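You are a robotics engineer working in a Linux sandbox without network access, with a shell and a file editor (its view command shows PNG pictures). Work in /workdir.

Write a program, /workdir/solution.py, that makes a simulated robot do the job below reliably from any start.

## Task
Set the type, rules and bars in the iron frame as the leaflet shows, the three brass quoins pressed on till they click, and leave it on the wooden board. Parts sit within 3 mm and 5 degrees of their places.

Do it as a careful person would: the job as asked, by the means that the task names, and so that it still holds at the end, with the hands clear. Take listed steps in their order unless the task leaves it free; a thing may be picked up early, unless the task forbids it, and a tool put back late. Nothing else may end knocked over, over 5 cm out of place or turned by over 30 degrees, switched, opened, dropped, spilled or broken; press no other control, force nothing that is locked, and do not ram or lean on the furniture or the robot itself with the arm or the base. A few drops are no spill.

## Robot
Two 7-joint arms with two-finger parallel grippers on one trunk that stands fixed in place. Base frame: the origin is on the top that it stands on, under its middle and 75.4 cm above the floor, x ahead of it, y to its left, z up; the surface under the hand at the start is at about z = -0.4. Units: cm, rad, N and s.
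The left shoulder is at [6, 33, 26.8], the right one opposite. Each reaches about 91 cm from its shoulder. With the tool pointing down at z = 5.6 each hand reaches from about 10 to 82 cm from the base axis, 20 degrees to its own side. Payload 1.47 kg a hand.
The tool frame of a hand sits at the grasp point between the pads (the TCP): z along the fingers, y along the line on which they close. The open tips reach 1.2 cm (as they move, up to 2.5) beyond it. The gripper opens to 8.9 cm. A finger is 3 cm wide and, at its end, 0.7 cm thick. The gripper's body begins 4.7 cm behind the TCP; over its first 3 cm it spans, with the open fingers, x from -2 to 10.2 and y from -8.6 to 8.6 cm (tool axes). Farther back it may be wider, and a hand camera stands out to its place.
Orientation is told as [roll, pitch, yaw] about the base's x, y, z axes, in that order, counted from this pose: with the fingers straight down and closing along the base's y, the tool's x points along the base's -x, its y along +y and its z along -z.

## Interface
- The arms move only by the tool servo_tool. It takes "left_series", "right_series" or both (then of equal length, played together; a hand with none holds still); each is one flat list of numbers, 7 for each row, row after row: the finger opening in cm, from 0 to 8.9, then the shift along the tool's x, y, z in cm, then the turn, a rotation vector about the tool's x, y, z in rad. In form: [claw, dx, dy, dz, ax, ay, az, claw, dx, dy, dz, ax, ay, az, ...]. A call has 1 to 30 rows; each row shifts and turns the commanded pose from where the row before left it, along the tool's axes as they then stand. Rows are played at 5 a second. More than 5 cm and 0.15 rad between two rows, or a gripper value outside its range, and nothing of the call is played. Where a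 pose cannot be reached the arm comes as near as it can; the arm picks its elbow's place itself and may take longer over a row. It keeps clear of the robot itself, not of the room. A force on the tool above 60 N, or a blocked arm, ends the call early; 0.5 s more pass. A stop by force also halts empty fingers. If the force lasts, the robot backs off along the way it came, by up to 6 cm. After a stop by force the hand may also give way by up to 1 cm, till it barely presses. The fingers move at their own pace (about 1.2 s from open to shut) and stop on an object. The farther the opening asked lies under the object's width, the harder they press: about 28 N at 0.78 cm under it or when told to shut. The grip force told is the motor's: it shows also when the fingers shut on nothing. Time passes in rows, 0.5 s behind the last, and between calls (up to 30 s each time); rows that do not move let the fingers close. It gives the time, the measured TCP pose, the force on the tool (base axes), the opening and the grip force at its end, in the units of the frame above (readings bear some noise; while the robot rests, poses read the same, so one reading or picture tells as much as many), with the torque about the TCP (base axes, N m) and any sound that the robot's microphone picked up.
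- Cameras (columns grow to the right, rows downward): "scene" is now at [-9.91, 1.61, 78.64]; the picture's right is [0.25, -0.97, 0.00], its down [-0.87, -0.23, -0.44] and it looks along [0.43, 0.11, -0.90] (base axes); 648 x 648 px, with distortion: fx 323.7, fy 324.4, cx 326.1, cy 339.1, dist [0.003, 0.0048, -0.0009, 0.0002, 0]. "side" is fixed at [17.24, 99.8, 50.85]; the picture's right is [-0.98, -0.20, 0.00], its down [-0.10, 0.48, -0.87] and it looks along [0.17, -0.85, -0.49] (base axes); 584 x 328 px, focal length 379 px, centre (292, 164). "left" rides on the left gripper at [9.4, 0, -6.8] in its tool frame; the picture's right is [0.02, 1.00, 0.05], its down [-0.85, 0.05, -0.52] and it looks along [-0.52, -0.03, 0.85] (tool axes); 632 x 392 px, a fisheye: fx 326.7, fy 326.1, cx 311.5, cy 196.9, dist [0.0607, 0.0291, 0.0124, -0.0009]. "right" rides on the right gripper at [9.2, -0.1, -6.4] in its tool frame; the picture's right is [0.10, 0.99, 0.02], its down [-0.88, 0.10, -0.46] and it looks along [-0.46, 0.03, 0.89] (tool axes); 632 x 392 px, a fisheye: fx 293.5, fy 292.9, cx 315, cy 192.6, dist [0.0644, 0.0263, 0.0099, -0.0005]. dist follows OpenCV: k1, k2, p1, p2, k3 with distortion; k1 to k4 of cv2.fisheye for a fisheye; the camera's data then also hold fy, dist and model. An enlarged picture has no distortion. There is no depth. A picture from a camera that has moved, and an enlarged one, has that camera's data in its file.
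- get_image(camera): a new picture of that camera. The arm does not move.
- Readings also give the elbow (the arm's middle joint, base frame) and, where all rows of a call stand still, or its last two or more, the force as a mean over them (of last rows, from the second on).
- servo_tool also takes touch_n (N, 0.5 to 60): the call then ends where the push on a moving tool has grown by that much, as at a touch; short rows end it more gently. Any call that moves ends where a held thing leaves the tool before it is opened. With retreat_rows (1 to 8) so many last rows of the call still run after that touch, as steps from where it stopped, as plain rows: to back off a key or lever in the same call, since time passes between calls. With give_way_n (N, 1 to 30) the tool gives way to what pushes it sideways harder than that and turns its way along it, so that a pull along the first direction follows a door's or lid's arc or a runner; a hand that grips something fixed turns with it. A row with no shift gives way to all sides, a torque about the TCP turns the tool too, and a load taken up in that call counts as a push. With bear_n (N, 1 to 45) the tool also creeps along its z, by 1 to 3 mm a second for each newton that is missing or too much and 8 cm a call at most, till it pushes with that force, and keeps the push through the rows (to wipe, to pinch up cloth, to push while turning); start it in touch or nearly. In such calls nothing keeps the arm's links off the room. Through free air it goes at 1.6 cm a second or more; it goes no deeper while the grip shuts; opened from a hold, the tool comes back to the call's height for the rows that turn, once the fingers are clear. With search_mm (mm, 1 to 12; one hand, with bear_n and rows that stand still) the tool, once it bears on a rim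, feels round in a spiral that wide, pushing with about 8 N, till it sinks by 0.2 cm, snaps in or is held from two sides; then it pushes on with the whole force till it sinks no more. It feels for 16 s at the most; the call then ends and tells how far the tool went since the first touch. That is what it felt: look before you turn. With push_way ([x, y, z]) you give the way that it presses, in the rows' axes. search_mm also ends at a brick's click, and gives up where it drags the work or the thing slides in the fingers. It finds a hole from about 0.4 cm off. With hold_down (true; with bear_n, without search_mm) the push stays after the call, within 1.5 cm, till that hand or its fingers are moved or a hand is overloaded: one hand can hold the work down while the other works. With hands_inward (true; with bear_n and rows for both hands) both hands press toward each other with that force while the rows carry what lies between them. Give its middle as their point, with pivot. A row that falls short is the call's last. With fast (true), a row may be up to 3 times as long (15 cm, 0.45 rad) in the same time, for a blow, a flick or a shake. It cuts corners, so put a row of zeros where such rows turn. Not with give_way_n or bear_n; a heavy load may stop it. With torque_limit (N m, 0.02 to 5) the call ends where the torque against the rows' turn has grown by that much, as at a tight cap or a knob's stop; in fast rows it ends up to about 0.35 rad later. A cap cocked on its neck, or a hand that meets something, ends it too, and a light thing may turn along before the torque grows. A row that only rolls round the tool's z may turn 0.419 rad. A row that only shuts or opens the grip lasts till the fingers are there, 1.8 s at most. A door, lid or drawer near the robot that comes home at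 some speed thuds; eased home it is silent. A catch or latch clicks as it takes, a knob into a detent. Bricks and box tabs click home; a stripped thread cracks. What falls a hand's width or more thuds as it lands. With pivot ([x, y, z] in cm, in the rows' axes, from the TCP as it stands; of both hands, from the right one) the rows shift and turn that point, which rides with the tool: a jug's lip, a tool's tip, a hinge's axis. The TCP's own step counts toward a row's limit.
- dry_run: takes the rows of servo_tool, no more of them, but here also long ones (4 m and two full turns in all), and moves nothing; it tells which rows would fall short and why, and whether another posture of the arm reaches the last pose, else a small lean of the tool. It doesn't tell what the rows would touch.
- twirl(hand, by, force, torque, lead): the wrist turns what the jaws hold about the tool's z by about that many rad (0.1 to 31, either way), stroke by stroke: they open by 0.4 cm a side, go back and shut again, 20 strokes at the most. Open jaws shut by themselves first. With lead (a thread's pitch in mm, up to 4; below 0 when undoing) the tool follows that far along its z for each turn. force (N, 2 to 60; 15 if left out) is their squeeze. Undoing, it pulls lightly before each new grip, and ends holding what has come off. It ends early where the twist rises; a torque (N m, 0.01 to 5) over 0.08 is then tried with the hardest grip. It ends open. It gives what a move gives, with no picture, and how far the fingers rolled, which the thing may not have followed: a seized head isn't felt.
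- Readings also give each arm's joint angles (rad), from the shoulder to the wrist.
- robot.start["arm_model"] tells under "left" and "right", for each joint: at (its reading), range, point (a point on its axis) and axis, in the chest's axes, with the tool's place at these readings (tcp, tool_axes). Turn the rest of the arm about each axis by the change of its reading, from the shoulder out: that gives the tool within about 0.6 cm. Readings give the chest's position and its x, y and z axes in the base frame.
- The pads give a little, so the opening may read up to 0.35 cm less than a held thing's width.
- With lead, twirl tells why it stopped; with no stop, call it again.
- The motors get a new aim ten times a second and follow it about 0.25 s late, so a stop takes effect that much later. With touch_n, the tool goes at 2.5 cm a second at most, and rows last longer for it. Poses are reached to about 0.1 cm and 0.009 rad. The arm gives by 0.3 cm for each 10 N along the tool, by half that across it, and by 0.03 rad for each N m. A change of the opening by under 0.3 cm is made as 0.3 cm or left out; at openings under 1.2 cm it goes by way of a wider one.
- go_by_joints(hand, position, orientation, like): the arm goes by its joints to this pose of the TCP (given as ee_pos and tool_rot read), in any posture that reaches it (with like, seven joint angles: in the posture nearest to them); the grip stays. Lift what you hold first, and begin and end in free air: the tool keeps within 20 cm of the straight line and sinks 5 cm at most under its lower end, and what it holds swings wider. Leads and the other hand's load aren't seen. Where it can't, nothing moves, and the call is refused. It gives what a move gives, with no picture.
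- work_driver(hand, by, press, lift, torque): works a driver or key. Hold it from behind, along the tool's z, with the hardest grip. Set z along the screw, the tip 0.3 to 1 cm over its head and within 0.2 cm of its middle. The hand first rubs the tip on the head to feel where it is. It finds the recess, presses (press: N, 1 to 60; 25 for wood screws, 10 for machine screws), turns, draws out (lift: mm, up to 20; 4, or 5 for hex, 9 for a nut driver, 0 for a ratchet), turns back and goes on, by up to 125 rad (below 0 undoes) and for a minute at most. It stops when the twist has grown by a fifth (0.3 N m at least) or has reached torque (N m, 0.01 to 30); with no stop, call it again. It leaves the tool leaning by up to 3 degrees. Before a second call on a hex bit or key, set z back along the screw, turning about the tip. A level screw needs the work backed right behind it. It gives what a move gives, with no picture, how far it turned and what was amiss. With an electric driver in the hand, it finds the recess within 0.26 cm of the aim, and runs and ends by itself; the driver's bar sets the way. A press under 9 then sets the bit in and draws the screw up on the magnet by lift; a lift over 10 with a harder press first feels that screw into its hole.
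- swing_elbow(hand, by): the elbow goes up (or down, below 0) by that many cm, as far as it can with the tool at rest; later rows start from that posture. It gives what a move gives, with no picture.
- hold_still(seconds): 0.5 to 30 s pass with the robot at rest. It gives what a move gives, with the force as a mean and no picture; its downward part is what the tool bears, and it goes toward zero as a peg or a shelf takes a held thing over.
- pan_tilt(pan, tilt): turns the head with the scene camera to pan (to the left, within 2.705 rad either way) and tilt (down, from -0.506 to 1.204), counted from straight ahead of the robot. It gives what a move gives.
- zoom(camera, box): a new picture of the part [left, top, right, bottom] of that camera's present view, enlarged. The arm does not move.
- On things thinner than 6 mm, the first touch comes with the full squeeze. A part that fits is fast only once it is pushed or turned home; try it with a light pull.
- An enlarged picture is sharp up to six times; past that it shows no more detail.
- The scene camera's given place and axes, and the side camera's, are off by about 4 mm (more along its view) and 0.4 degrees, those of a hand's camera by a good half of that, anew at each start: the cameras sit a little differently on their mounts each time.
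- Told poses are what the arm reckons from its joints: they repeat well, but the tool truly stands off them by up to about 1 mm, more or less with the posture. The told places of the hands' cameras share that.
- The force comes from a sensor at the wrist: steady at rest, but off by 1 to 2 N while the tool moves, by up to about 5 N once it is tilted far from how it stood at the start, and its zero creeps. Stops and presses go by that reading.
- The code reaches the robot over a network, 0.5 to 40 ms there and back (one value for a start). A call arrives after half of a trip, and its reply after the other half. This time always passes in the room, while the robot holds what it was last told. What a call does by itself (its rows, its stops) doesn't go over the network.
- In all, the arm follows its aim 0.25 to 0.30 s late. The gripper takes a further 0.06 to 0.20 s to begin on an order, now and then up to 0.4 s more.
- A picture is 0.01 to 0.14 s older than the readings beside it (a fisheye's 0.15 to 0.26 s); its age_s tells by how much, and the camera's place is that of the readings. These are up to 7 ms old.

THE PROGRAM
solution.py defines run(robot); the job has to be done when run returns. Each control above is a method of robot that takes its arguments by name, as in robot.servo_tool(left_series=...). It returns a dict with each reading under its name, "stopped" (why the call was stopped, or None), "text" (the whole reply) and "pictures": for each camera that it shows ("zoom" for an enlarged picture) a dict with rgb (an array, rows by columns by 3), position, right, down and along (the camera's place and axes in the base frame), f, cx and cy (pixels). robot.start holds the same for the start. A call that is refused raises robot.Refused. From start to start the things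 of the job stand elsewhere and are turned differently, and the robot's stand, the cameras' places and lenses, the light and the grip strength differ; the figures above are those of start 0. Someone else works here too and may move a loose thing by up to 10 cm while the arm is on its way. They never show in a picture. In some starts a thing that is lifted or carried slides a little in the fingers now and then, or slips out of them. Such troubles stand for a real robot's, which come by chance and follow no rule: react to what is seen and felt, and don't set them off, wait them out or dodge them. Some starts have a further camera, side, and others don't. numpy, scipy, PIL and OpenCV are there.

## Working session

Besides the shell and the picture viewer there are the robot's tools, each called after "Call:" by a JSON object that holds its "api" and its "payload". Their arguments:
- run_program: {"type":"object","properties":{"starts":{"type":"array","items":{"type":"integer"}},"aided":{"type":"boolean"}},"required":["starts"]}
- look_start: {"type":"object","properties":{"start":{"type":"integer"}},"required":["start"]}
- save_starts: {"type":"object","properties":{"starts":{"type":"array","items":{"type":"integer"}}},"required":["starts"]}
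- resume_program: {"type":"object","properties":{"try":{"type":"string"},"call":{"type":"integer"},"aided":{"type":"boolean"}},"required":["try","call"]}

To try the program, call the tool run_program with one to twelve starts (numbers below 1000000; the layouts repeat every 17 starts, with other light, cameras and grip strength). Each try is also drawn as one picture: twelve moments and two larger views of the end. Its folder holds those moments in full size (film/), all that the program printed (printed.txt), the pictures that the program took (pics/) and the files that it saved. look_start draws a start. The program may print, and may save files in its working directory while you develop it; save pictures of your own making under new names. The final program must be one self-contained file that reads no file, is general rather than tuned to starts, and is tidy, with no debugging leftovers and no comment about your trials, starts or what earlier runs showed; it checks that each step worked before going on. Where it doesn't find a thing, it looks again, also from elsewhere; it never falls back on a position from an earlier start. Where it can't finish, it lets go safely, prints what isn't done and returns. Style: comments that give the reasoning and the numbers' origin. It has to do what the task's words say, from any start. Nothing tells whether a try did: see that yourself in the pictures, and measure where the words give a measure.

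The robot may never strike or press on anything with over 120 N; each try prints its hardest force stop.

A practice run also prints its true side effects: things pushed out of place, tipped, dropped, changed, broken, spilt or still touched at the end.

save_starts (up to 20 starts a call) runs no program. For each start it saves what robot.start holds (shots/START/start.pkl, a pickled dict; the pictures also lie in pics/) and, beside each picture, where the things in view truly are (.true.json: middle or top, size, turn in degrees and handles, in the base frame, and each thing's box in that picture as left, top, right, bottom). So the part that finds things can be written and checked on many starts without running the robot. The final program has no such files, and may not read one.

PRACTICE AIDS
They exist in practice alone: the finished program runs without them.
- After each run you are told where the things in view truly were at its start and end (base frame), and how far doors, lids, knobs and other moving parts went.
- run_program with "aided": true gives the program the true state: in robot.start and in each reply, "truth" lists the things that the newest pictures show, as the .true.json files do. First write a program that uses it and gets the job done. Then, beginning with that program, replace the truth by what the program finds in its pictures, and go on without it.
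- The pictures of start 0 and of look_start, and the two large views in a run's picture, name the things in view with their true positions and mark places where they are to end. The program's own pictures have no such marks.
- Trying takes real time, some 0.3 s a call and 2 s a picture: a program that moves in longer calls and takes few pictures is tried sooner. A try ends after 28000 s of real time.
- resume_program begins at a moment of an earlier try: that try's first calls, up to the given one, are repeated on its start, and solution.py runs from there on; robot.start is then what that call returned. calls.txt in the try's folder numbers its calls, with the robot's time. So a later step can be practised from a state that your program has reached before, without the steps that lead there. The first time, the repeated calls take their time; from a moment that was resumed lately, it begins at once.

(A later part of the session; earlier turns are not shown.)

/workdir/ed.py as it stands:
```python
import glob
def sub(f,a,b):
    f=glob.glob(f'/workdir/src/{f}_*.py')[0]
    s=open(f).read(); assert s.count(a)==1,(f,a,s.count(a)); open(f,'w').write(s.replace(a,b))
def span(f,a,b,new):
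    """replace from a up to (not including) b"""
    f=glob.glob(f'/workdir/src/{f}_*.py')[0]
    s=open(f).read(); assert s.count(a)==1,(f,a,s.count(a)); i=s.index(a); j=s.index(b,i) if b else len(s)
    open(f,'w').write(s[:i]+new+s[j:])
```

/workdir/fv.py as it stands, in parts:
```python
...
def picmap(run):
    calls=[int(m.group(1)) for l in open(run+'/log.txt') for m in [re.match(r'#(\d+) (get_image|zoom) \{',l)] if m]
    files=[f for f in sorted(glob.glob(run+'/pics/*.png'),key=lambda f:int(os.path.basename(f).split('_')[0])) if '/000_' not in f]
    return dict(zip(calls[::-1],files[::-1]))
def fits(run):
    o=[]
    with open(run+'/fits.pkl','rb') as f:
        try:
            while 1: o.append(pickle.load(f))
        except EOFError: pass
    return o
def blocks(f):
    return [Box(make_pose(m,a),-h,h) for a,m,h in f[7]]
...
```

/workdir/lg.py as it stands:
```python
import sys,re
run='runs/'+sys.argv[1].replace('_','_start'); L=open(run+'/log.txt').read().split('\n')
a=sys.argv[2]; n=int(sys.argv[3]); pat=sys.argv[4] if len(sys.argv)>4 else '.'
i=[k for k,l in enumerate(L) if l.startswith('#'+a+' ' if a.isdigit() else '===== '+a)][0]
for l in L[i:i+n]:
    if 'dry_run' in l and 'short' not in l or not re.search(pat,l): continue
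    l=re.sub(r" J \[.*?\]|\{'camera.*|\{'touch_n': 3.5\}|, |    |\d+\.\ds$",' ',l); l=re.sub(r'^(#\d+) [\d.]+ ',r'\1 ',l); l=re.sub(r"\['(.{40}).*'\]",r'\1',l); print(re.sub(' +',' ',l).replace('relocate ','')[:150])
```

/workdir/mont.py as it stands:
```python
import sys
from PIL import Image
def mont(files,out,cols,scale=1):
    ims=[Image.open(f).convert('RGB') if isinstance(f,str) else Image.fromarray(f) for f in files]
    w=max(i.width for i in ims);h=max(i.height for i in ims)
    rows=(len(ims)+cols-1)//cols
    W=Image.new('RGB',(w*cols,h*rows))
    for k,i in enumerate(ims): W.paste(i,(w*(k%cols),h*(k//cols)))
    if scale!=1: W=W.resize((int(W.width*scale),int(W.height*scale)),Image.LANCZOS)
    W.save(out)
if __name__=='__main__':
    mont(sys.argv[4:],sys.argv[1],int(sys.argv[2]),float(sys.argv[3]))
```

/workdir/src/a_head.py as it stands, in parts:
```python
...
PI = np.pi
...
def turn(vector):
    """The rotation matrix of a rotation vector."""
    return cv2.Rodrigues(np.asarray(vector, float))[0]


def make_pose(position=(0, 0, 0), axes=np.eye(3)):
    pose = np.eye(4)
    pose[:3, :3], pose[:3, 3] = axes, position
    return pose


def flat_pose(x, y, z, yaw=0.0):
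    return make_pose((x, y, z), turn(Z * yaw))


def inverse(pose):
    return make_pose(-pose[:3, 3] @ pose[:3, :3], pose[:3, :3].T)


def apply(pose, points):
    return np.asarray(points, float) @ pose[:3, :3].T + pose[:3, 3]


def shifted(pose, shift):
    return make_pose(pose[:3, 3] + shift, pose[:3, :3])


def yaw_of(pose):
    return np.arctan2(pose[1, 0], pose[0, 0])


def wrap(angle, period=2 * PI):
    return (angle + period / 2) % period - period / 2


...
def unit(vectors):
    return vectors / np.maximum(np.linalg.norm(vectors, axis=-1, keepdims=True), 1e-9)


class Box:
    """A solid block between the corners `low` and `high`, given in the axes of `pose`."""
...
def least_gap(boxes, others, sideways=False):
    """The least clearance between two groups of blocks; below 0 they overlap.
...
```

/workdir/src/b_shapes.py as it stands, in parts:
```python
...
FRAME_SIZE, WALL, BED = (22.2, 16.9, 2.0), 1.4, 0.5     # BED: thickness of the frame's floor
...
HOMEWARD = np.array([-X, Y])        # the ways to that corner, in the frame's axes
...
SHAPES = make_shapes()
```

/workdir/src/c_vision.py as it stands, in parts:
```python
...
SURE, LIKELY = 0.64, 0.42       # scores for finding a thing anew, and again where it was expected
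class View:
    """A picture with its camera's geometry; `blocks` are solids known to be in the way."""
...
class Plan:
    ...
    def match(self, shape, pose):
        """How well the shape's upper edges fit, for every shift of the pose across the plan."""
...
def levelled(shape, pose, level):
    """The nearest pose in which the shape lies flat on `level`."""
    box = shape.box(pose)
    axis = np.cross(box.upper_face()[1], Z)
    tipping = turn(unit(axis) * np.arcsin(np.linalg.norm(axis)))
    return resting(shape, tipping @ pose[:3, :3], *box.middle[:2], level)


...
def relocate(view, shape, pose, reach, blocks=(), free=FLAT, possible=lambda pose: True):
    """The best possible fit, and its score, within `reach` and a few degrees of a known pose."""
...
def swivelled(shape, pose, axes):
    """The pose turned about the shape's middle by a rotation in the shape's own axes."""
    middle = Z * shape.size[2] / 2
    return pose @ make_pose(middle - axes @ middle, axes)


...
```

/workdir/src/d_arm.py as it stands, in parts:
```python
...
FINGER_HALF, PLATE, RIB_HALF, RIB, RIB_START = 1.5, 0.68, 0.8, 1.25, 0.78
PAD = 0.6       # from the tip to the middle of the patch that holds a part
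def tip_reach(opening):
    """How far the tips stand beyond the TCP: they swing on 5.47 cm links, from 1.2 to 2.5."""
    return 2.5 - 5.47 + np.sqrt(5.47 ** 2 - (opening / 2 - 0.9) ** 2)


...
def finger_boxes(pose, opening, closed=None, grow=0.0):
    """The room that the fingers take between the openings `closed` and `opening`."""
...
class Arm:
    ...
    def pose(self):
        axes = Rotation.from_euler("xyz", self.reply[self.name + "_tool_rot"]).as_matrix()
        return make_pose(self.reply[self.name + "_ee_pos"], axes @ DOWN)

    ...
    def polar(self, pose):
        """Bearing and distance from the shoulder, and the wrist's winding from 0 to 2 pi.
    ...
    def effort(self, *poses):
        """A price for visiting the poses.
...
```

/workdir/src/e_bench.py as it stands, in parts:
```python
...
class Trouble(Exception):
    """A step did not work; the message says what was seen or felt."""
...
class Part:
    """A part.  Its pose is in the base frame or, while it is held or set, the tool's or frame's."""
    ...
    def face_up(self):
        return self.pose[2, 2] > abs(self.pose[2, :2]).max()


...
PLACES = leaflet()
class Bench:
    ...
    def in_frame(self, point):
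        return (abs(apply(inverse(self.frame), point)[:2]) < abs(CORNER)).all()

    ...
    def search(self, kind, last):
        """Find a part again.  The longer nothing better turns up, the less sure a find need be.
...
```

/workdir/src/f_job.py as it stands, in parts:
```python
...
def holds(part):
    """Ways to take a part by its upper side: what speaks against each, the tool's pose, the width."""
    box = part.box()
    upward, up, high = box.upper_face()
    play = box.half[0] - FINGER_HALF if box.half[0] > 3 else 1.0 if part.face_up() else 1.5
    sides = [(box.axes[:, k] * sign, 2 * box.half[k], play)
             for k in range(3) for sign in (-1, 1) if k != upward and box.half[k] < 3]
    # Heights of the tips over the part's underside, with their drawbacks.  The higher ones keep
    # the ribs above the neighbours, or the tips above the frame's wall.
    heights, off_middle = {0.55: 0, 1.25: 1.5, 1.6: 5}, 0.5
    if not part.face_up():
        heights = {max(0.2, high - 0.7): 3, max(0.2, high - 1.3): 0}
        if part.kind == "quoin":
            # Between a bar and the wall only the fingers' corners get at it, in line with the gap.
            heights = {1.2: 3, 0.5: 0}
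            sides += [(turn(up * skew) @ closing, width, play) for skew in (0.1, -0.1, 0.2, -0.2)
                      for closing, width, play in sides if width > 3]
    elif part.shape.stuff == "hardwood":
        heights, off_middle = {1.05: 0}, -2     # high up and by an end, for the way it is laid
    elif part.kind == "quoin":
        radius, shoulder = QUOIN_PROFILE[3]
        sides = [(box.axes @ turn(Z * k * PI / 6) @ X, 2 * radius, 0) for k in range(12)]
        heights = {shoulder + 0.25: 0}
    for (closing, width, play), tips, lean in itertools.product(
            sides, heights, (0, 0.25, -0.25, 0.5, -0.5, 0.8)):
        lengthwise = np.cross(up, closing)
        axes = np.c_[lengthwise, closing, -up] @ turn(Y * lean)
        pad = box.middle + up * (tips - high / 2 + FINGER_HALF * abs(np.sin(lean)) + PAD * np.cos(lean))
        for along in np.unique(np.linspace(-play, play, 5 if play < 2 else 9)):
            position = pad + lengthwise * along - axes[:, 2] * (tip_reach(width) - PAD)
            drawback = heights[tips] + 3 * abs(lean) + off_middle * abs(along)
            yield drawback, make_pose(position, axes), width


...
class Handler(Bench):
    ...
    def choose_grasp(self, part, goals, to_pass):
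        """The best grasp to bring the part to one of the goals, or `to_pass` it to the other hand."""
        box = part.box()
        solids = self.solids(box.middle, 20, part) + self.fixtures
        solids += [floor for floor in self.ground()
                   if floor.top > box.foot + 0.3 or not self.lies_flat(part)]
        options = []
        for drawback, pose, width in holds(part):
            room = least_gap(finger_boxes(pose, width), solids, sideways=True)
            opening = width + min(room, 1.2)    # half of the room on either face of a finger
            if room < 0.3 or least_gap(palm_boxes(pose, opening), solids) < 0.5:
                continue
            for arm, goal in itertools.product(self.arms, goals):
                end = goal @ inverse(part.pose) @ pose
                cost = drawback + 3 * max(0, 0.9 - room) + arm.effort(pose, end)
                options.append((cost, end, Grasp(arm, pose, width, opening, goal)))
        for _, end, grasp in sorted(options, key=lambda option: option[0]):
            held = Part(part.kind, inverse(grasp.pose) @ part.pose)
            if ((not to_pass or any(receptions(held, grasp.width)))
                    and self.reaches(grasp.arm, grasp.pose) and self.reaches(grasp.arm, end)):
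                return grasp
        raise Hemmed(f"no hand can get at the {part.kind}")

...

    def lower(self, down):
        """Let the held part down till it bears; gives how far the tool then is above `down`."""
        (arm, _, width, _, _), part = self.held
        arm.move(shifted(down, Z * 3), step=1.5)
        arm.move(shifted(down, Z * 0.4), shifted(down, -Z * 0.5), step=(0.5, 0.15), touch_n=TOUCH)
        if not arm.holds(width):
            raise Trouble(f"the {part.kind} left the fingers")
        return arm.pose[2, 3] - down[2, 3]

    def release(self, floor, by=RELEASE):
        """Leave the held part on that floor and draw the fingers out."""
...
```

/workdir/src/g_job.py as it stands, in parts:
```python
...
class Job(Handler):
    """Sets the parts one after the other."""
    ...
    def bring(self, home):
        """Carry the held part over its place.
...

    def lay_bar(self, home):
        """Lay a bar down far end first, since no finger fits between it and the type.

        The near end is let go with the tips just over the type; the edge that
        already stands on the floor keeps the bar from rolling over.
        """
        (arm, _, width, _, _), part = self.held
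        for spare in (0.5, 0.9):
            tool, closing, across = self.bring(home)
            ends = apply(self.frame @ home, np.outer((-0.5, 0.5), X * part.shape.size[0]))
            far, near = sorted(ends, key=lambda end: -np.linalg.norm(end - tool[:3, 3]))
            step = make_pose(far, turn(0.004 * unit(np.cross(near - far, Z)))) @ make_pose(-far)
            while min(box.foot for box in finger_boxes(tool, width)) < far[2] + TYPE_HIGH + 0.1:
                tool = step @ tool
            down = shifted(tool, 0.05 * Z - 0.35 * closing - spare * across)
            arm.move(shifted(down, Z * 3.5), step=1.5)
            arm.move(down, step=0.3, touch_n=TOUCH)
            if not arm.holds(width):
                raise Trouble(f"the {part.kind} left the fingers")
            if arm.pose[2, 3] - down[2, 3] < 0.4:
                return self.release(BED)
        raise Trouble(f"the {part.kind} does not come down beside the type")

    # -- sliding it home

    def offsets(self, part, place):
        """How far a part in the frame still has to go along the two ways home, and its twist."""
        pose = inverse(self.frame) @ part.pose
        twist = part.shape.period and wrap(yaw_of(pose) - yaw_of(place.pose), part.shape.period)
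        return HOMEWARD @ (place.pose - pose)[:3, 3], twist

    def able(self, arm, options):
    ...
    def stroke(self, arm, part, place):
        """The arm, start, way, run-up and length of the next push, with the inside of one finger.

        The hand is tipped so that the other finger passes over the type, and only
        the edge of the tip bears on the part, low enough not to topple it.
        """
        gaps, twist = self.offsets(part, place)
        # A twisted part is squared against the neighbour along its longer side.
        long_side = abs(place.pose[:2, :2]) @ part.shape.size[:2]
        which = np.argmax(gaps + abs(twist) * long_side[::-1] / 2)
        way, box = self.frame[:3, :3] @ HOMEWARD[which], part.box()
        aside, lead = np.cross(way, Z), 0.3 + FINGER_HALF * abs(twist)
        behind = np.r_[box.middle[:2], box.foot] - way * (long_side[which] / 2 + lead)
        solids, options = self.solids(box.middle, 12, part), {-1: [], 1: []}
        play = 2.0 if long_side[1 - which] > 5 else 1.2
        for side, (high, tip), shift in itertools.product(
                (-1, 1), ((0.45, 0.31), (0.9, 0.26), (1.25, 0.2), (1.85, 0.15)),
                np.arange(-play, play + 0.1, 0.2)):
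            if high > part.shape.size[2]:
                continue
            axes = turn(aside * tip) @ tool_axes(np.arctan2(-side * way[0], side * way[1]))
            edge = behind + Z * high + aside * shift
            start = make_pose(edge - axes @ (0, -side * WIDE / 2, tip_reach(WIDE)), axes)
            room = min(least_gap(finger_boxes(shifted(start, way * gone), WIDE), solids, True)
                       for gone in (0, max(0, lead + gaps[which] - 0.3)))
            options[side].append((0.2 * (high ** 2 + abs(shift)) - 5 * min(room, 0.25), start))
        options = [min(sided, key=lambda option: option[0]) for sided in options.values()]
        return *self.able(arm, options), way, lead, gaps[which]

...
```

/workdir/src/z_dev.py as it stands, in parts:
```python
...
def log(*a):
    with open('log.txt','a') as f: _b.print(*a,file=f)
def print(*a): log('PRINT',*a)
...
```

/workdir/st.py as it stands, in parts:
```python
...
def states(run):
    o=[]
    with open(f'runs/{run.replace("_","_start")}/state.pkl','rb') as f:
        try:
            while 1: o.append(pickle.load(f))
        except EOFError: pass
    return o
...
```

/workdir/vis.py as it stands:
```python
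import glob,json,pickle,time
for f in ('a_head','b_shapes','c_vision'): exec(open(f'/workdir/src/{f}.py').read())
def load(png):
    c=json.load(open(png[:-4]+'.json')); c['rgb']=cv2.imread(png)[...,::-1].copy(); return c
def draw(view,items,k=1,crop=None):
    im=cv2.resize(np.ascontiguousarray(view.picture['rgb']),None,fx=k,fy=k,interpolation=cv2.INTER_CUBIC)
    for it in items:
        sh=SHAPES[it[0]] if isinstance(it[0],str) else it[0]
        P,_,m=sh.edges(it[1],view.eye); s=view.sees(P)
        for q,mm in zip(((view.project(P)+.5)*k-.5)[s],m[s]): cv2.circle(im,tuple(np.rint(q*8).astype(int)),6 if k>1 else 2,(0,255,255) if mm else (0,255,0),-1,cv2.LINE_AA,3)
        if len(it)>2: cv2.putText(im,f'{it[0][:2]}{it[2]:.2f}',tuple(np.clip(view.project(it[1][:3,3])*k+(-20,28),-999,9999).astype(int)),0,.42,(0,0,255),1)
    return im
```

View /workdir/runs/027_start172/probe.png

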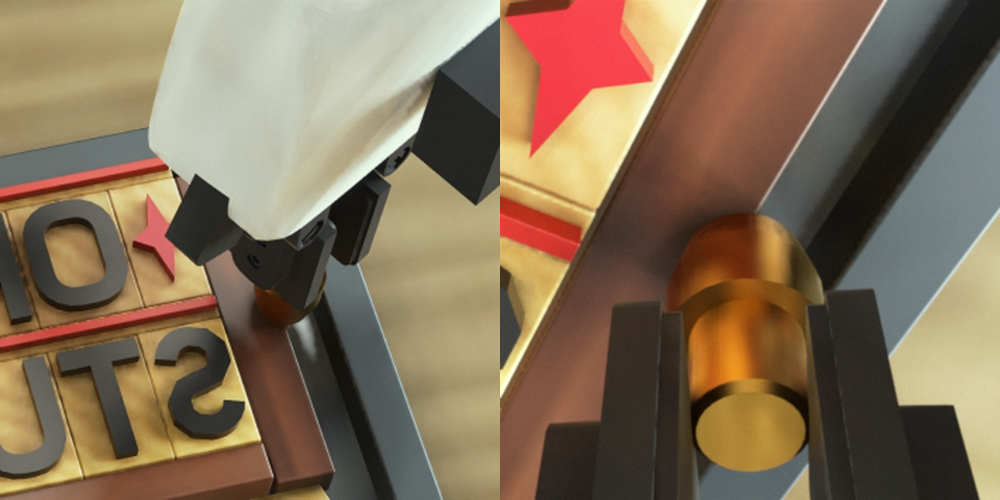

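```bash
cd /workdir && python3 lg.py 026_172 1007 16 | cut -c1-100; grep -n "QUOIN" runs/026_start172/log.txt | awk '{printf "%s ", $NF}'; echo; sed -n '1000,1012p' runs/026_start172/calls.txt | cut -c1-120; grep -E "^#10(0[3-9]|10) " runs/026_start172/log.txt | cut -c1-50
```

```text
#1007 R [34.56 -14.15 7.08] [0 0 -137] F [-0.9 0.1 1.5] w 1.36 14.6 ["stopped in row 6 (right hand):
 QUOIN [0. 0. 0.] 1.2
#1008 R [34.51 -14.18 7.71] [0 0 -137] F [-1.0 0.5 0.0] w 1.36 14.8 
#1009 R [34.25 -14.3 7.79] [0 0 -137] F [-1.2 0.4 0.0] w 1.36 14.5 
#1010 R [34.3 -14.29 7.09] [0 0 -137] F [-1.1 0.2 1.5] w 1.36 14.3 ["stopped in row 6 (right hand): 
 QUOIN [-0.2 0. 0. ] 1.21
#1011 R [34.25 -14.33 7.7] [0 0 -137] F [-1.0 0.3 0.2] w 1.36 14.7 
#1012 R [34.7 -14.22 7.77] [0 0 -137] F [-0.9 0.2 0.2] w 1.36 14.3 
#1013 R [34.71 -14.15 7.08] [0 0 -137] F [-1.2 0.0 1.2] w 1.36 14.4 ["stopped in row 6 (right hand):
 QUOIN [0.2 0. 0. ] 1.2
#1014 R [34.64 -14.19 7.7] [0 0 -137] F [-1.1 0.3 0.2] w 1.36 14.9 
#1015 R [34.38 -14.06 7.79] [0 0 -137] F [-0.9 0.5 0.2] w 1.36 15.0 
#1016 R [34.37 -14.08 7.08] [0 0 -137] F [-1.0 0.1 1.3] w 1.36 14.6 ["stopped in row 6 (right hand):
 QUOIN [-0.1 0.17 0. ] 1.2
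#1017 R [34.33 -14.09 7.73] [0 0 -137] F [-1.1 0.1 0.2] w 1.36 14.3 
#1018 R [34.35 -14.4 7.79] [0 0 -137] F [-0.9 0.2 0.1] w 1.36 14.7 
0.14 0.14 1.2 1.21 1.2 1.2 1.18 1.2 1.19 1.19 1.2 1.2 1.19 1.2 1.5 1.19 1.18 1.19 1.5 1.18 1.48 1.24 1.23 1.21 1.21 1.19 1.23 1.22 1.22 1.21 1.24 1.22 1.22 1.49 1.21 1.21 1.2 1.21 1.21 1.53 1.21 1.23 1.21 1.22 1.22 1.21 1.22 1.23 1.2 1.23 1.2 1.23 1.52 1.21 1.19 1.21 1.52 1.23 1.52 
1000 1774.4 s get_image
1001 1776.5 s servo_tool
1002 1777.6 s servo_tool
1003 1780.9 s servo_tool
1004 1780.9 s get_image
1005 1781.8 s servo_tool
1006 1782.8 s servo_tool
1007 1784.6 s servo_tool
1008 1785.3 s servo_tool
1009 1786.1 s servo_tool
1010 1787.8 s servo_tool
1011 1788.5 s servo_tool
1012 1789.2 s servo_tool
#1003 1780.9 R [34.51, -14.27, 9.32] [0, 0, -137] 
#1004 get_image {'camera': 'right'} 
#1005 1781.8 R [34.53, -14.26, 8.86] [0, 0, -137] 
#1006 1782.8 R [34.51, -14.27, 7.75] [0, 0, -137] 
#1007 1784.6 R [34.56, -14.15, 7.08] [0, 0, -137] 
#1008 1785.3 R [34.51, -14.18, 7.71] [0, 0, -137] 
#1009 1786.1 R [34.25, -14.3, 7.79] [0, 0, -137] F
#1010 1787.8 R [34.3, -14.29, 7.09] [0, 0, -137] F
```

```bash
cd /workdir && for d in runs/0*; do [ -f $d/log.txt ] && s=$(grep "QUOIN" $d/log.txt | awk '{printf "%s ", $NF}') && [ -n "$s" ] && echo "$(basename $d): ${s:0:150}"; done; python3 fv.py 026 172:1004,172:975 1 2
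```

```text
009_start7: 5.31] 5.25] 5.25] 
017_start120: 0.12 0.09 0.11 
017_start125: 0.1 0.13 
017_start128: 0.15 -0.02 2.49 2.56 2.51 2.58 1.05 1.03 0.67 0.85 0.82 1.01 0.56 1.06 0.69 0.87 0.63 1.05 0.8 1.06 0.31 
017_start132: 0.11 0.12 0.12 
020_start141: 0.14 0.12 0.35 
020_start143: 0.11 0.08 0.17 
020_start146: 0.11 -0.01 0.13 
023_start153: 0.39 0.39 0.42 
023_start154: 0.02 0.03 -0.01 
023_start156: 0.13 0.1 0.13 
023_start159: 0.1 0.14 0.12 
023_start160: 0.11 0.36 -0.08 
023_start162: 0.16 0.13 0.12 
023_start164: 0.13 0.11 0.13 
023_start165: 0.1 0.13 0.13 
023_start166: 0.13 0.1 0.1 
023_start168: 0.11 0.11 0.12 
025_start153: 0.12 
026_start172: 0.14 0.14 1.2 1.21 1.2 1.2 1.18 1.2 1.19 1.19 1.2 1.2 1.19 1.2 1.5 1.19 1.18 1.19 1.5 1.18 1.48 1.24 1.23 1.21 1.21 1.19 1.23 1.22 1.22 1.21 1.24 1.22
026_start175: 0.55 0.13 0.12 0.12 
026_start178: 0.11 0.1 0.12 
026_start184: 0.13 0.14 0.11 
026_start186: 0.57 0.11 0.12 0.17 
026_start187: 0.11 0.14 0.13 
```

View /workdir/v/a.png

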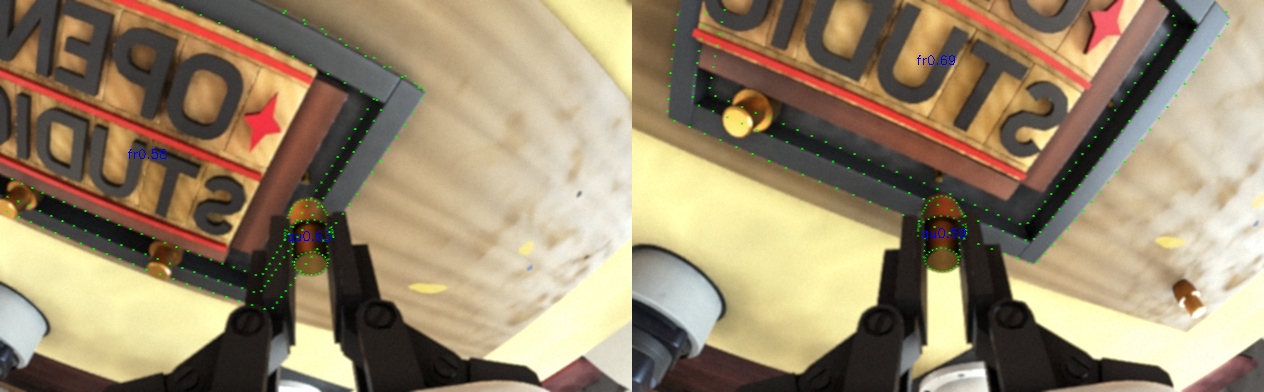

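```bash
cd /workdir && python3 lg.py 026_172 "short bar" 75 | grep -v "frame (" | cut -c1-110
```

```text
===== short bar 0
#911 R [29.53 -5.36 14.04] [12 0 -77] F [-0.8 0.2 0.6] w 8.87 0.1 
#912 R [29.54 -5.36 14.02] [12 0 -77] F [-0.8 0.1 0.6] w 8.87 0.0 
#913 R [29.49 -5.34 14.01] [12 0 -77] F [-0.7 0.0 0.7] w 8.87 0.1 {'hand': 'right' 'position': [29.52034893322
 choose_grasp right h-169 tilt0 w1.2 o2.40 (45.23 -37.02 0.92 y11.1 t0) 
#916 R [41.33 -37.87 10.42] [0 0 -169] F [-0.7 -0.3 0.8] w 2.41 0.1 
#917 get_image 
 short bar (45.16 -36.92 0.92 y10.9 t0) 0.87 d0.12 
 choose_grasp right h-169 tilt0 w1.2 o2.40 (45.16 -36.92 0.92 y10.9 t0) 
#918 R [41.33 -37.73 7.49] [0 0 -169] F [-0.8 0.1 0.6] w 2.41 0.1 
#919 get_image 
 short bar (45.14 -36.90 0.92 y10.9 t0) 0.87 d0.02 
 choose_grasp right h-169 tilt0 w1.2 o2.40 (45.14 -36.90 0.92 y10.9 t0) 
#920 R [41.28 -37.68 4.42] [0 0 -169] F [-0.6 -0.1 0.7] w 2.41 0.2 
#921 R [41.27 -37.68 4.41] [0 0 -169] F [-0.7 0.0 0.9] w 1.19 14.2 
#922 R [29.42 -14.56 8.44] [0 0 -167] F [-0.5 0.1 0.7] w 1.19 14.6 
#923 get_image 
 INHAND short bar 0.02 0 0.71
#924 R [30.55 -13.84 10.14] [0 -11 -167] F [-0.8 -0.2 0.5] w 1.19 14.7 
#925 R [30.66 -13.79 6.61] [0 -11 -167] F [-0.7 0.2 0.7] w 1.19 14.4 ["stopped in row 12 (right hand): the for
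#926 R [30.66 -13.79 6.6] [0 -11 -167] F [-0.8 0.2 0.8] w 1.51 0.1 
#927 R [30.65 -13.81 10.05] [0 -11 -167] F [-0.5 0.2 0.8] w 1.51 0.1 
#929 R [33.25 -9.89 8.26] [-11 0 -167] F [-0.8 0.3 0.6] w 8.87 0.1 
#930 get_image 
 short bar (34.09 -13.25 1.42 y15.0 t0) 0.48 d0.26 
 GAPS short bar [0.57 0.07] 2.1
#931 R [33.38 -10.18 7.12] [-11 0 -167] F [-1.0 0.3 0.8] w 8.87 0.1 
#932 R [33.37 -10.13 4.73] [-11 0 -167] F [-0.8 0.1 0.5] w 8.87 0.1 
#933 R [33.14 -9.21 4.67] [-11 0 -167] F [-0.3 -1.8 0.8] w 8.87 0.2 
#934 R [33.23 -9.38 8.18] [-12 0 -167] F [-0.7 -0.1 0.8] w 8.87 0.0 
#935 get_image 
 short bar (33.99 -12.80 1.42 y14.9 t0) 0.61 d0.12 
 GAPS short bar [0.12 0.05] 1.9
 rule (36.95 -3.22 1.42 y-77.0 t0) 0.44 d0.03 
 rule (32.09 -4.43 1.42 y-77.0 t0) 0.61 d0.20 
 rule (27.07 -5.40 1.42 y-76.9 t0) 0.56 d0.09 
 short bar (35.45 -12.55 1.42 y15.0 t0) 0.53 d1.48 
===== quoin 0
 choose_grasp right h180 tilt0 w1.4 o2.56 (28.16 -23.96 0.92 y0.0 t0) 
#938 R [28.09 -23.93 11.31] [0 0 -180] F [-1.0 0.3 1.1] w 2.55 0.1 
#939 get_image 
 quoin (28.19 -23.98 0.92 y0.0 t0) 0.69 d0.03 
 choose_grasp right h180 tilt0 w1.4 o2.56 (28.19 -23.98 0.92 y0.0 t0) 
#940 R [28.11 -23.98 8.34] [0 0 180] F [-0.9 0.4 0.8] w 2.55 0.1 
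#941 get_image 
 quoin (28.20 -23.96 0.92 y0.0 t0) 0.71 d0.02 
 choose_grasp right h180 tilt0 w1.4 o2.56 (28.20 -23.96 0.92 y0.0 t0) 
#942 R [28.2 -23.91 5.37] [0 0 -180] F [-0.6 0.1 0.7] w 2.55 0.1 
#943 R [28.19 -23.91 5.35] [0 0 -180] F [-0.9 0.4 1.0] w 1.36 15.9 
#944 R [23.49 -1.39 9.41] [0 0 -137] F [-0.9 0.1 0.4] w 1.36 16.2 
#945 get_image 
 INHAND quoin -0.08 0 0.64
#946 R [23.52 -1.37 8.85] [0 0 -137] F [-0.9 0.0 0.7] w 1.36 15.3 
#947 R [23.5 -1.37 7.74] [0 0 -136] F [-0.8 0.3 0.3] w 1.36 15.3 
#948 R [23.52 -1.31 5.99] [0 0 -136] F [-1.3 0.3 1.5] w 1.36 15.5 ["stopped in row 11 (right hand): the force 
 QUOIN [0. 0. 0.] 0.14
#949 R [23.52 -1.43 6.0] [0 0 -137] F [-1.4 0.2 0.6] w 2.0 0.0 
#950 R [23.44 -1.42 9.48] [0 0 -137] F [-0.6 0.0 0.6] w 2.0 0.1 
#951 R [23.44 -1.44 8.14] [0 0 -137] F [-1.0 0.3 0.8] w 0.0 17.6 
#952 R [23.45 -1.43 8.15] [0 0 -137] F [-1.3 0.4 0.7] w 0.0 16.9 
#953 R [23.51 -1.4 7.13] [0 0 -137] F [-0.8 -0.1 1.5] w 0.0 17.0 ["stopped in row 9 (right hand): the force on
 PRESS 0.18
```

```bash
cd /workdir && grep -h "SLID" runs/02[0-6]*/log.txt | awk '{printf "%s %s %s; ", $2,$3,$4}' | cut -c1-900; echo; for d in runs/017* runs/02[0-6]*; do s=$(grep -E "PRINT" $d/log.txt | grep -E "bar" | cut -c7-60 | tr '\n' ';' | cut -c1-200); [ -n "$s" ] && echo "$(basename $d) $s"; done; for d in runs/017* runs/02[036]*; do echo -n "$(basename $d | cut -c10-) "; grep -B1 "GAPS.* bar" $d/log.txt | grep relocate | awk '{printf "%s%s ", substr($2,1,1), $(NF-2)}'; echo -n "| "; done
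```

```text
N [-0.03 -0.; P [ 0.15; rule [ 0.3; rule [-0.61 0.; D [-0.02 -0.; O [-0.1 -0.; long bar [0.59; quoin [-0.31 0.; rule [0.21 0.; rule [-0.53 -0.; long bar [; quoin [-0.22 -0.; U [-0.11 0.; quoin [-0.22 -0.; quoin [-0.18 0.; quoin [-0.35 -0.; rule [-0.3 0.; quoin [-0.21 -0.; O [ 0.; U [-0.03 0.; T [-0.07 -0.; quoin [-0.24 -0.; quoin [0.02 0.; star [-0.19 -0.; D [-0.03 -0.; S [-0.08 -0.; U [-0.06 0.; long bar [-1.05; star 0.22 ; O 0.34 ; U 0.48 ; N 0.22 ; P 0.41 ; T 0.21 ; quoin 0.27 ; 

017_start119 the long bar is not where it was;the long bar is not where it was;the long bar is not where it was;
017_start122 the long bar is not where it was;the long bar is not where it was;the long bar is not where it was;
017_start131 the short bar does not go home;the short bar does not go home;no hand can get at the short bar;
017_start132 the long bar is not where it was;
020_start136 Not set: rule, T, S, short bar, quoin, quoin, quoin;
020_start137 the finger did not get behind the long bar;the finger did not get behind the long bar;Not set: long bar, short bar, quoin, quoin, quoin;
020_start138 the fingers did not close on the long bar;the long bar did not come along;the long bar is not where it was put;the long bar is not where it was;the long bar is not where it was;the fingers did not clo
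020_start140 Not set: star, rule, O, I, D, U, T, S, rule, long bar,;
020_start141 the short bar did not come along;
020_start143 the long bar did not come along;the long bar did not come along;
020_start144 the long bar does not go home;Not set: U, T, long bar, short bar, quoin, quoin, quoi;
023_start153 the short bar is not where it was put;
023_start160 the long bar is not where it was;
023_start168 the long bar is not where it was put;
026_start174 the short bar did not come along;
026_start175 the short bar did not come along;the short bar does not come down beside the type;the short bar did not come along;
026_start180 the long bar did not come along;the long bar does not come down beside the type;the long bar does not come down beside the type;the long bar did not come along;the fingers met something on the way dow
026_start186 the short bar did not come along;
119 | 120 l0.84 l0.67 s0.86 s0.82 | 122 | 125 l0.70 l0.68 l0.81 l0.80 s0.73 s0.80 s0.61 s0.61 s0.81 | 128 l0.72 l0.75 s0.66 s0.70 s0.61 | 131 l0.78 l0.73 s0.71 s0.75 s0.81 s0.78 s0.79 s0.78 s0.81 s0.74 s0.76 s0.74 s0.76 s0.74 s0.75 s0.71 | 132 l0.72 l0.65 s0.65 s0.70 s0.67 s0.67 s0.67 s0.70 s0.62 | 134 | 136 l0.65 l0.81 s0.89 s0.72 s0.76 | 137 l0.61 l0.68 l0.69 | 138 | 140 | 141 l0.61 l0.73 l0.83 s0.61 s0.80 | 143 l0.78 l0.61 s0.75 s0.80 | 144 l0.47 l0.52 l0.55 l0.58 l0.56 l0.55 l0.55 | 146 l0.68 l0.53 s0.75 s0.57 | 153 l0.90 l0.81 l0.76 s0.79 s0.60 s0.56 | 154 l0.70 l0.79 l0.78 s0.77 s0.83 s0.74 | 156 l0.77 l0.73 l0.72 s0.67 s0.87 s0.84 | 159 l0.75 l0.73 l0.77 s0.83 s0.86 s0.79 | 160 l0.85 l0.65 l0.90 s0.69 s0.91 s0.66 | 162 l0.70 l0.64 l0.80 s0.80 s0.76 s0.82 | 164 l0.79 l0.60 l0.79 s0.65 s0.87 s0.78 | 165 l0.66 l0.72 l0.81 l0.71 s0.70 s0.84 s0.77 | 166 l0.70 l0.62 l0.66 s0.89 s0.90 s0.84 | 168 l0.76 l0.69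 l0.62 s0.73 s0.80 s0.70 | 172 l0.76 l0.61 s0.48 s0.61 | 174 l0.63 l0.81 l0.54 | 175 l0.61 l0.51 l0.55 s0.78 s0.85 s0.58 | 178 l0.77 l0.80 l0.64 s0.80 s0.88 s0.74 | 180 | 184 l0.69 l0.73 l0.55 s0.62 s0.76 s0.70 | 186 l0.62 l0.67 l0.69 s0.50 s0.78 s0.62 | 187 l0.65 l0.63 s0.62 s0.73 s0.67 | 
```

```bash
cd /workdir; head -12 vis.py | cut -c1-160; cat > t16.py <<'E'
from fv import *
for run in sorted(glob.glob('runs/02[036]_*')):
    if not os.path.exists(run+'/fits.pkl'): continue
    L=open(run+'/log.txt').read().split('\n'); calls=[]; c=None
    for l in L:
        m=re.match(r'#(\d+) get_image',l)
        if m: c=int(m.group(1))
        if re.search('GAPS.* bar|bar is not where it was put',l): calls.append((c,'long bar' if 'long' in l else 'short bar'))
    if not calls: continue
    F=fits(run); pm=picmap(run); o=[]
    for c,kind in calls:
        f=[f for f in F if f[0]==c and f[3]==kind]
        if not f: continue
        f=f[0] if f[0][6]>LIKELY or len(f)<2 else f[1]
        v=View(load(pm[c])); v.eye,v.axes=f[1:3]; sh=SHAPES[kind]; B=blocks(f)
        p=levelled(sh,swivelled(sh,f[5],turn(X*PI/2)),f[5][2,3])
        s=relocate(v,sh,p,.6,B)[1]
        o.append('%s%d/%d%s'%(kind[0],f[6]*100,s*100,'*@%d'%c if s>f[6] else ''))
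    print(run[-3:],*o)
E
OMP_NUM_THREADS=1 python3 t16.py
```

```text
import glob,json,pickle,time
for f in ('a_head','b_shapes','c_vision'): exec(open(f'/workdir/src/{f}.py').read())
def load(png):
    c=json.load(open(png[:-4]+'.json')); c['rgb']=cv2.imread(png)[...,::-1].copy(); return c
def draw(view,items,k=1,crop=None):
    im=cv2.resize(np.ascontiguousarray(view.picture['rgb']),None,fx=k,fy=k,interpolation=cv2.INTER_CUBIC)
    for it in items:
        sh=SHAPES[it[0]] if isinstance(it[0],str) else it[0]
        P,_,m=sh.edges(it[1],view.eye); s=view.sees(P)
        for q,mm in zip(((view.project(P)+.5)*k-.5)[s],m[s]): cv2.circle(im,tuple(np.rint(q*8).astype(int)),6 if k>1 else 2,(0,255,255) if mm else (0,255,0),-1,
        if len(it)>2: cv2.putText(im,f'{it[0][:2]}{it[2]:.2f}',tuple(np.clip(view.project(it[1][:3,3])*k+(-20,28),-999,9999).astype(int)),0,.42,(0,0,255),1)
    return im
136 l64/79*@831 l80/74 s88/66 s71/73*@858 s75/74
137 l61/67*@563 l67/73*@571 l68/33
138 l27/23
141 l60/73*@540 l73/71 l83/36 s60/65*@609 s79/72
143 l77/74 l60/73*@1211 s74/69 s80/72
144 l47/38 l51/79*@915 l55/84*@920 l57/76*@925 l56/81*@930 l54/74*@935 l55/75*@940
146 l68/74*@527 l52/68*@532 s75/67 s57/71*@554
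153 l90/53 l80/45 l76/72 s79/63 s0/31*@732 s60/46 s56/66*@775
154 l70/46 l78/45 l77/71 s76/66 s82/52 s73/63
156 l76/52 l73/49 l72/62 s67/59 s86/51 s84/72
159 l75/45 l73/49 l76/73 s83/64 s86/53 s79/66
160 l84/68 l64/64 l89/70 s69/65 s90/53 s65/68*@590
162 l70/66 l63/47 l79/72 s79/60 s75/45 s82/67
164 l78/48 l60/53 l79/68 s65/60 s86/70 s77/66
165 l66/43 l71/54 l80/53 l71/71*@499 s69/64 s84/41 s76/65
166 l69/43 l62/72*@557 l65/30 s89/51 s90/52 s84/75
168 l0/43*@505 l76/49 l69/47 l62/67*@566 s73/67 s79/71 s69/69
172 l75/71 l60/78*@910 s48/68*@930 s60/68*@935
174 l62/57 l81/75 l54/70*@618
175 l61/75*@594 l51/67*@600 l54/74*@605 s77/52 s85/58 s57/64*@759
178 l77/46 l79/50 l64/77*@888 s80/65 s88/51 s74/68
184 l68/41 l73/48 l54/66*@809 s61/61 s75/55 s70/64
186 l62/43 l66/71*@628 l68/34 s49/53*@698 s78/61 s62/69*@709
187 l65/42 l62/46 s62/71*@754 s73/56 s66/64
```

```bash
cd /workdir && cat > e1.py <<'E'
from ed import *
span('g','    def lay_bar(self, home):','    # -- sliding it home','''    def lay_bar(self, home):
        """Lay a bar down past the end of the lines, since no finger fits between it and the type.

        The hand comes as low as the rim allows, tipped so that the bar's far end already
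        stands on the floor.  Let go from higher up, a bar may roll onto its side.
        """
        (arm, _, width, _, _), part = self.held

        def merit(pose):
            box = part.shape.box(pose @ part.pose)
            room = min(least_gap([box], solids), least_gap(finger_boxes(pose, width + 0.2), solids, True))
            return 9 * min(room, spare) + room / 9 - box.top

        for spare in (0.2, 0.3, 0.4):
            tool, closing, across = self.bring(home)
            solids = self.solids(tool[:3, 3], 18)
            ends = apply(self.frame @ home, np.outer((-0.5, 0.5), X * part.shape.size[0]))
            far, near = sorted(ends, key=lambda end: -np.linalg.norm(end - tool[:3, 3]))
            down = max((make_pose(far - back * closing - aside * across,
                                  turn(np.cross(unit(near - far), Z * tip - closing * skew)))
                        @ shifted(tool, -far) for back, aside, skew, tip in itertools.product(
                            (0.25, 0.45), (0.5, 1.7, 1.9, 2.1), (0, 0.04, 0.08), np.arange(0, 0.25, 0.01))),
                       key=merit)
            if self.lower(down, 0) < 0.6:
                return self.release(BED)
        raise Trouble(f"the {part.kind} does not come down beside the type")

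''')
sub('f','''    def lower(self, down):
        """Let the held part down till it bears; gives how far the tool then is above `down`."""''','''    def lower(self, down, beyond=0.5):
        """Let the held part down till it bears; gives how far the tool then is above `down`."""''')
sub('f','shifted(down, -Z * 0.5), step','shifted(down, -Z * beyond), step')
sub('f','play = box.half[0] - FINGER_HALF if box.half[0] > 3 else 1.0 if part.face_up() else 1.5','play = box.half[0] - 0.3 if part.shape.slender else 1.0 if part.face_up() else 1.5')
sub('f','heights, off_middle = {0.55: 0, 1.25: 1.5, 1.6: 5}, 0.5','heights = {0.55: 0, 1.25: 1.5, 1.6: 5}')
sub('f','heights, off_middle = {1.05: 0}, -2     # high up and by an end, for the way it is laid','heights = {1.05: 0}     # high up, for the way it is laid')
sub('f','+ off_middle * abs(along)','+ 0.5 * abs(along)')
sub('f','''arm.effort(pose, end)
''','''arm.effort(pose, end)
                if part.shape.stuff == "hardwood" and self.in_frame(goal[:3, 3]):
                    # A bar is held by the end that is to stand out past the lines.
                    pad = apply(inverse(self.frame) @ end, Z * (tip_reach(width) - PAD))
                    cost += 2.5 * (HOMEWARD @ pad).sum()
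''')
E
python3 e1.py; cat st.py | cut -c1-200; cat > t17.py <<'E'
import sys,pickle,time
for f in ('a_head','b_shapes','c_vision','d_arm','e_bench','f_job','g_job'): exec(open(f'/workdir/src/{f}.py').read())
from st import states
S=pickle.load(open('shots/0/start.pkl','rb'))
class R: start=S
for run in sys.argv[1:]:
  for kind,n in (('long bar',15),('short bar',16)):
    st=[s for _,s in states(run) if len(s['set'])==n][0]
    j=Job(R)
    for k in('frame','board','level'): setattr(j,k,st[k])
    j.loose=[Part(*p) for p in st['loose']]; j.set=dict(zip(PLACES,[Part(*p) for p in st['set']]))
    j.fixtures=[Box(j.board @ make_pose((0, 16.5, 0), turn(-X * 0.25)), (-27, 0, -2), (27, 50, 45)),Box(np.eye(4), (-9, -3, 7), (7, 3, 30)), Box(np.eye(4), (-7, -5.5, -2), (5.5, 5.5, 9))]
    j.reaches=lambda a,p:a.polar(p)[1]>13
    part=[p for p in j.loose if p.kind==kind][0]; pl=PLACES[n]
    g=j.choose_grasp(part,[j.frame@pl.pose@flat_pose(0,0,0,y) for y in (0,PI)],False)
    j.held=g,Part(kind,inverse(g.pose)@part.pose); j.carry=lambda g:0; j.follow_frame=lambda *a:0
    def lower(d,b):
        p=inverse(j.frame)@d@j.held[1].pose; t=inverse(j.frame)@d; so=j.solids(d[:3,3],20)
        print(run,kind,g.arm.name,'hold',j.held[1].pose[:3,3].round(1),'off',(p-pl.pose)[:3,3].round(2),'skew %.2f'%wrap(yaw_of(p)-yaw_of(pl.pose),PI),'tips %.2f'%(min(b.foot for b in finger_boxes(t,1.2))-BED),'room %.2f %.2f'%(least_gap([part.shape.box(d@j.held[1].pose)],so),least_gap(finger_boxes(d,1.2),so,True)),'%.1fs'%(time.time()-t0)); return 0
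    j.lower=lower; j.release=lambda *a:0; t0=time.time()
    j.lay_bar(inverse(j.frame)@g.goal)
E
OMP_NUM_THREADS=1 python3 t17.py 023_153 023_154 023_156 023_159 023_160 023_162 026_172
```

```text
from t4 import *
def states(run):
    o=[]
    with open(f'runs/{run.replace("_","_start")}/state.pkl','rb') as f:
        try:
            while 1: o.append(pickle.load(f))
        except EOFError: pass
    return o
def restore(st):
    j=setup(0)
    for k in('frame','board','level','head_error'): setattr(j,k,st[k])
    j.loose=[Part(*p) for p in st['loose']]; j.set=dict(zip(PLACES,[Part(*p) for p in st['set']]))
    j.fixtures[0]=Box(j.board @ make_pose((0, 16.5, 0), turn(-X * 0.25)), (-27, 0, -2), (27, 50, 45))
    for a,d in zip(j.arms,st['arms']): a.__dict__.update(d)
    return j
if __name__=='__main__':
    n,st=states(sys.argv[1])[int(sys.argv[2])]; j=restore(st); print(n,len(j.set),j.level,j.board[:3,3],j.frame[:3,3])
    for p in j.loose: q=inverse(j.frame)@p.pose; print(p.kind,q[:3,3].round(2),np.degrees(yaw_of(q)).round())
023_153 long bar right hold [7.7 0.  3.5] off [ 1.89 -0.57  0.  ] skew -0.04 tips 1.05 room 0.16 0.18 0.2s
023_153 short bar right hold [ 5.1 -0.   3.5] off [ 0.88 -2.07  0.32] skew 0.08 tips 1.58 room 0.19 0.27 0.2s
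023_154 long bar right hold [ 7.7 -0.   3.5] off [ 1.89 -0.57 -0.  ] skew -0.04 tips 1.05 room 0.16 0.16 0.2s
023_154 short bar right hold [5.1 0.  3.5] off [ 0.68 -1.68 -0.  ] skew 0.08 tips 1.05 room 0.24 0.31 0.2s
023_156 long bar right hold [ 7.7 -0.   3.5] off [ 1.89 -0.57  0.  ] skew -0.04 tips 1.05 room 0.16 0.17 0.2s
023_156 short bar right hold [ 5.1 -0.   3.5] off [ 0.88 -2.07  0.32] skew 0.08 tips 1.58 room 0.19 0.27 0.2s
023_159 long bar right hold [7.7 0.  3.5] off [ 1.89 -0.57  0.  ] skew -0.04 tips 1.05 room 0.16 0.19 0.2s
023_159 short bar right hold [-5.1  0.   3.5] off [ 0.88 -2.07  0.32] skew 0.08 tips 1.58 room 0.19 0.27 0.2s
023_160 long bar right hold [ 7.7 -0.   3.5] off [ 1.89 -0.57  0.  ] skew -0.04 tips 1.05 room 0.16 0.20 0.2s
023_160 short bar right hold [5.1 0.  3.5] off [ 0.68 -1.68  0.  ] skew 0.08 tips 1.05 room 0.24 0.32 0.2s
023_162 long bar right hold [7.7 0.  3.5] off [ 1.89 -0.57  0.  ] skew -0.04 tips 1.05 room 0.16 0.19 0.2s
023_162 short bar right hold [-5.1  0.   3.5] off [ 0.68 -1.68  0.  ] skew 0.08 tips 1.05 room 0.23 0.25 0.2s
026_172 long bar right hold [7.7 0.  3.5] off [ 2.09 -0.45  0.32] skew 0.00 tips 1.62 room 0.35 0.20 0.2s
026_172 short bar right hold [5.1 0.  3.5] off [ 0.68 -1.68  0.  ] skew 0.08 tips 1.05 room 0.22 0.27 0.2s
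```

```bash
cd /workdir && cat > e1.py <<'E'
from ed import *
sub('f','def lower(self, down, beyond=0.5):','def lower(self, down):')
sub('f','-Z * beyond','-Z * 0.5')
sub('g','self.lower(down, 0) < 0.6','self.lower(down) < 0.6')
sub('f','box.half[0] - 0.3 if','box.half[0] - 0.1 if')
sub('g','(0.25, 0.45), (0.5, 1.7, 1.9, 2.1)','(0.27, 0.45), (0.5, 1.6, 1.8, 1.9)')
sub('g','''        aside, lead = np.cross(way, Z), 0.3 + FINGER_HALF * abs(twist)
''','''        aside, lead = np.cross(way, Z), 0.3 + min(FINGER_HALF, long_side[1 - which] / 2) * abs(twist)
''')
E
python3 e1.py; sed -i 's/def lower(d,b)/def lower(d)/' t17.py; OMP_NUM_THREADS=1 python3 t17.py 023_153 023_154 023_156 023_162 026_172; python3 lg.py 026_178 530 62 | grep -v "frame (" | cut -c1-100 | head -34
```

```text
023_153 long bar right hold [ 7.9 -0.   3.5] off [ 1.8  -0.45  0.  ] skew 0.00 tips 1.05 room 0.41 0.20 0.2s
023_153 short bar right hold [5.3 0.  3.5] off [ 0.7  -1.58  0.  ] skew 0.08 tips 1.05 room 0.26 0.23 0.2s
023_154 long bar right hold [7.9 0.  3.5] off [ 1.8  -0.27 -0.  ] skew 0.00 tips 1.05 room 0.21 0.20 0.2s
023_154 short bar right hold [5.3 0.  3.5] off [ 0.7  -1.58 -0.  ] skew 0.08 tips 1.05 room 0.26 0.24 0.2s
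023_156 long bar right hold [ 7.9 -0.   3.5] off [ 1.8  -0.27  0.  ] skew 0.00 tips 1.05 room 0.28 0.20 0.2s
023_156 short bar right hold [ 5.3 -0.   3.5] off [ 0.88 -1.87  0.32] skew 0.08 tips 1.60 room 0.17 0.35 0.2s
023_162 long bar right hold [7.9 0.  3.5] off [ 1.8  -0.45  0.  ] skew 0.00 tips 1.05 room 0.41 0.20 0.2s
023_162 short bar right hold [-5.3 -0.   3.5] off [ 0.7  -1.58  0.  ] skew 0.08 tips 1.05 room 0.25 0.24 0.2s
026_172 long bar right hold [ 7.9 -0.   3.5] off [ 1.8  -0.45 -0.  ] skew 0.00 tips 1.05 room 0.35 0.19 0.2s
026_172 short bar right hold [5.3 0.  3.5] off [ 0.7  -1.58  0.  ] skew 0.08 tips 1.05 room 0.24 0.24 0.2s
#530 L [33.92 45.01 6.77] [0 0 170] F [-0.2 0.5 0.3] w 5.34 0.0 
#531 get_image 
 O (33.95 45.02 0.80 y170.0 t0) 0.82 d0.05 
 choose_grasp left h170 tilt0 w4.2 o5.40 (33.95 45.02 0.80 y170.0 t0) 
#532 L [33.91 45.0 3.75] [0 0 170] F [-0.2 0.5 0.5] w 5.34 0.1 
#533 L [33.91 45.0 3.75] [0 0 170] F [0.1 0.5 0.5] w 4.21 27.3 
#534 L [25.82 18.85 7.72] [0 0 76] F [-0.1 0.5 0.2] w 4.21 28.1 
#535 get_image 
 INHAND O -0.01 0 0.83
#536 L [25.07 19.33 7.25] [0 0 76] F [-0.3 0.6 0.1] w 4.21 28.0 
#537 L [24.97 19.3 4.27] [0 0 76] F [-0.5 0.8 0.4] w 4.21 26.9 ["stopped in row 11 (left hand): the 
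#538 L [25.06 19.65 4.38] [0 0 76] F [-0.4 0.4 0.0] w 4.21 26.7 
#539 L [25.06 19.64 4.37] [0 0 76] F [-0.1 0.5 0.2] w 4.6 0.0 
#540 L [25.03 19.67 7.81] [0 0 76] F [-0.1 0.3 -0.1] w 4.6 0.0 
#542 L [26.78 19.22 8.09] [-11 0 76] F [-0.3 0.4 0.0] w 8.89 0.1 
#543 get_image 
 O (25.06 19.69 1.30 y76.3 t0) 0.68 d0.07 
 GAPS O [0.21 1.74] 0.4
#544 L [26.7 19.17 6.99] [-11 0 76] F [-0.3 0.2 0.2] w 8.89 0.1 
#545 L [26.71 19.22 6.27] [-11 0 76] F [-0.2 0.8 0.2] w 8.89 0.1 ["left hand out of reach approached
PRINT the finger did not get behind the O
===== O 1
#546 L [26.72 19.22 6.29] [-11 0 76] F [-0.3 0.5 0.4] w 8.89 0.0 
#547 L [26.72 19.25 10.86] [-11 0 76] F [-0.2 0.2 -0.1] w 8.89 0.1 
#548 L [26.73 19.25 10.84] [-11 0 76] F [-0.2 0.5 0.1] w 8.89 0.0 
#549 R [30.33 -53.53 25.96] [0 0 -130] F [0.0 -0.2 0.4] w 8.89 0.1 
#550 R [30.33 -53.53 25.96] [0 0 -130] F [0.0 0.0 0.3] w 8.89 0.0 
#551 R [30.33 -53.53 25.96] [0 0 -130] F [-0.1 -0.2 0.3] w 8.89 0.1 
#552 L [37.67 37.85 25.95] [0 0 98] F [0.0 0.5 0.1] w 8.89 0.1 
#553 R [30.33 -53.53 25.96] [0 0 -130] F [0.1 -0.1 0.5] w 8.89 0.0 
#554 R [30.33 -53.53 25.96] [0 0 -130] F [0.0 0.0 0.5] w 8.89 0.1 
#555 R [30.37 -53.55 26.0] [0 0 -130] F [-0.4 -0.1 0.6] w 8.89 0.0 {'hand': 'right' 'position': [30.
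#556 R [37.63 -37.78 25.96] [0 0 -98] F [-0.2 -0.1 0.7] w 8.89 0.0 
#557 pan_tilt {'pan': 0.0 'tilt': 1.15} 
```

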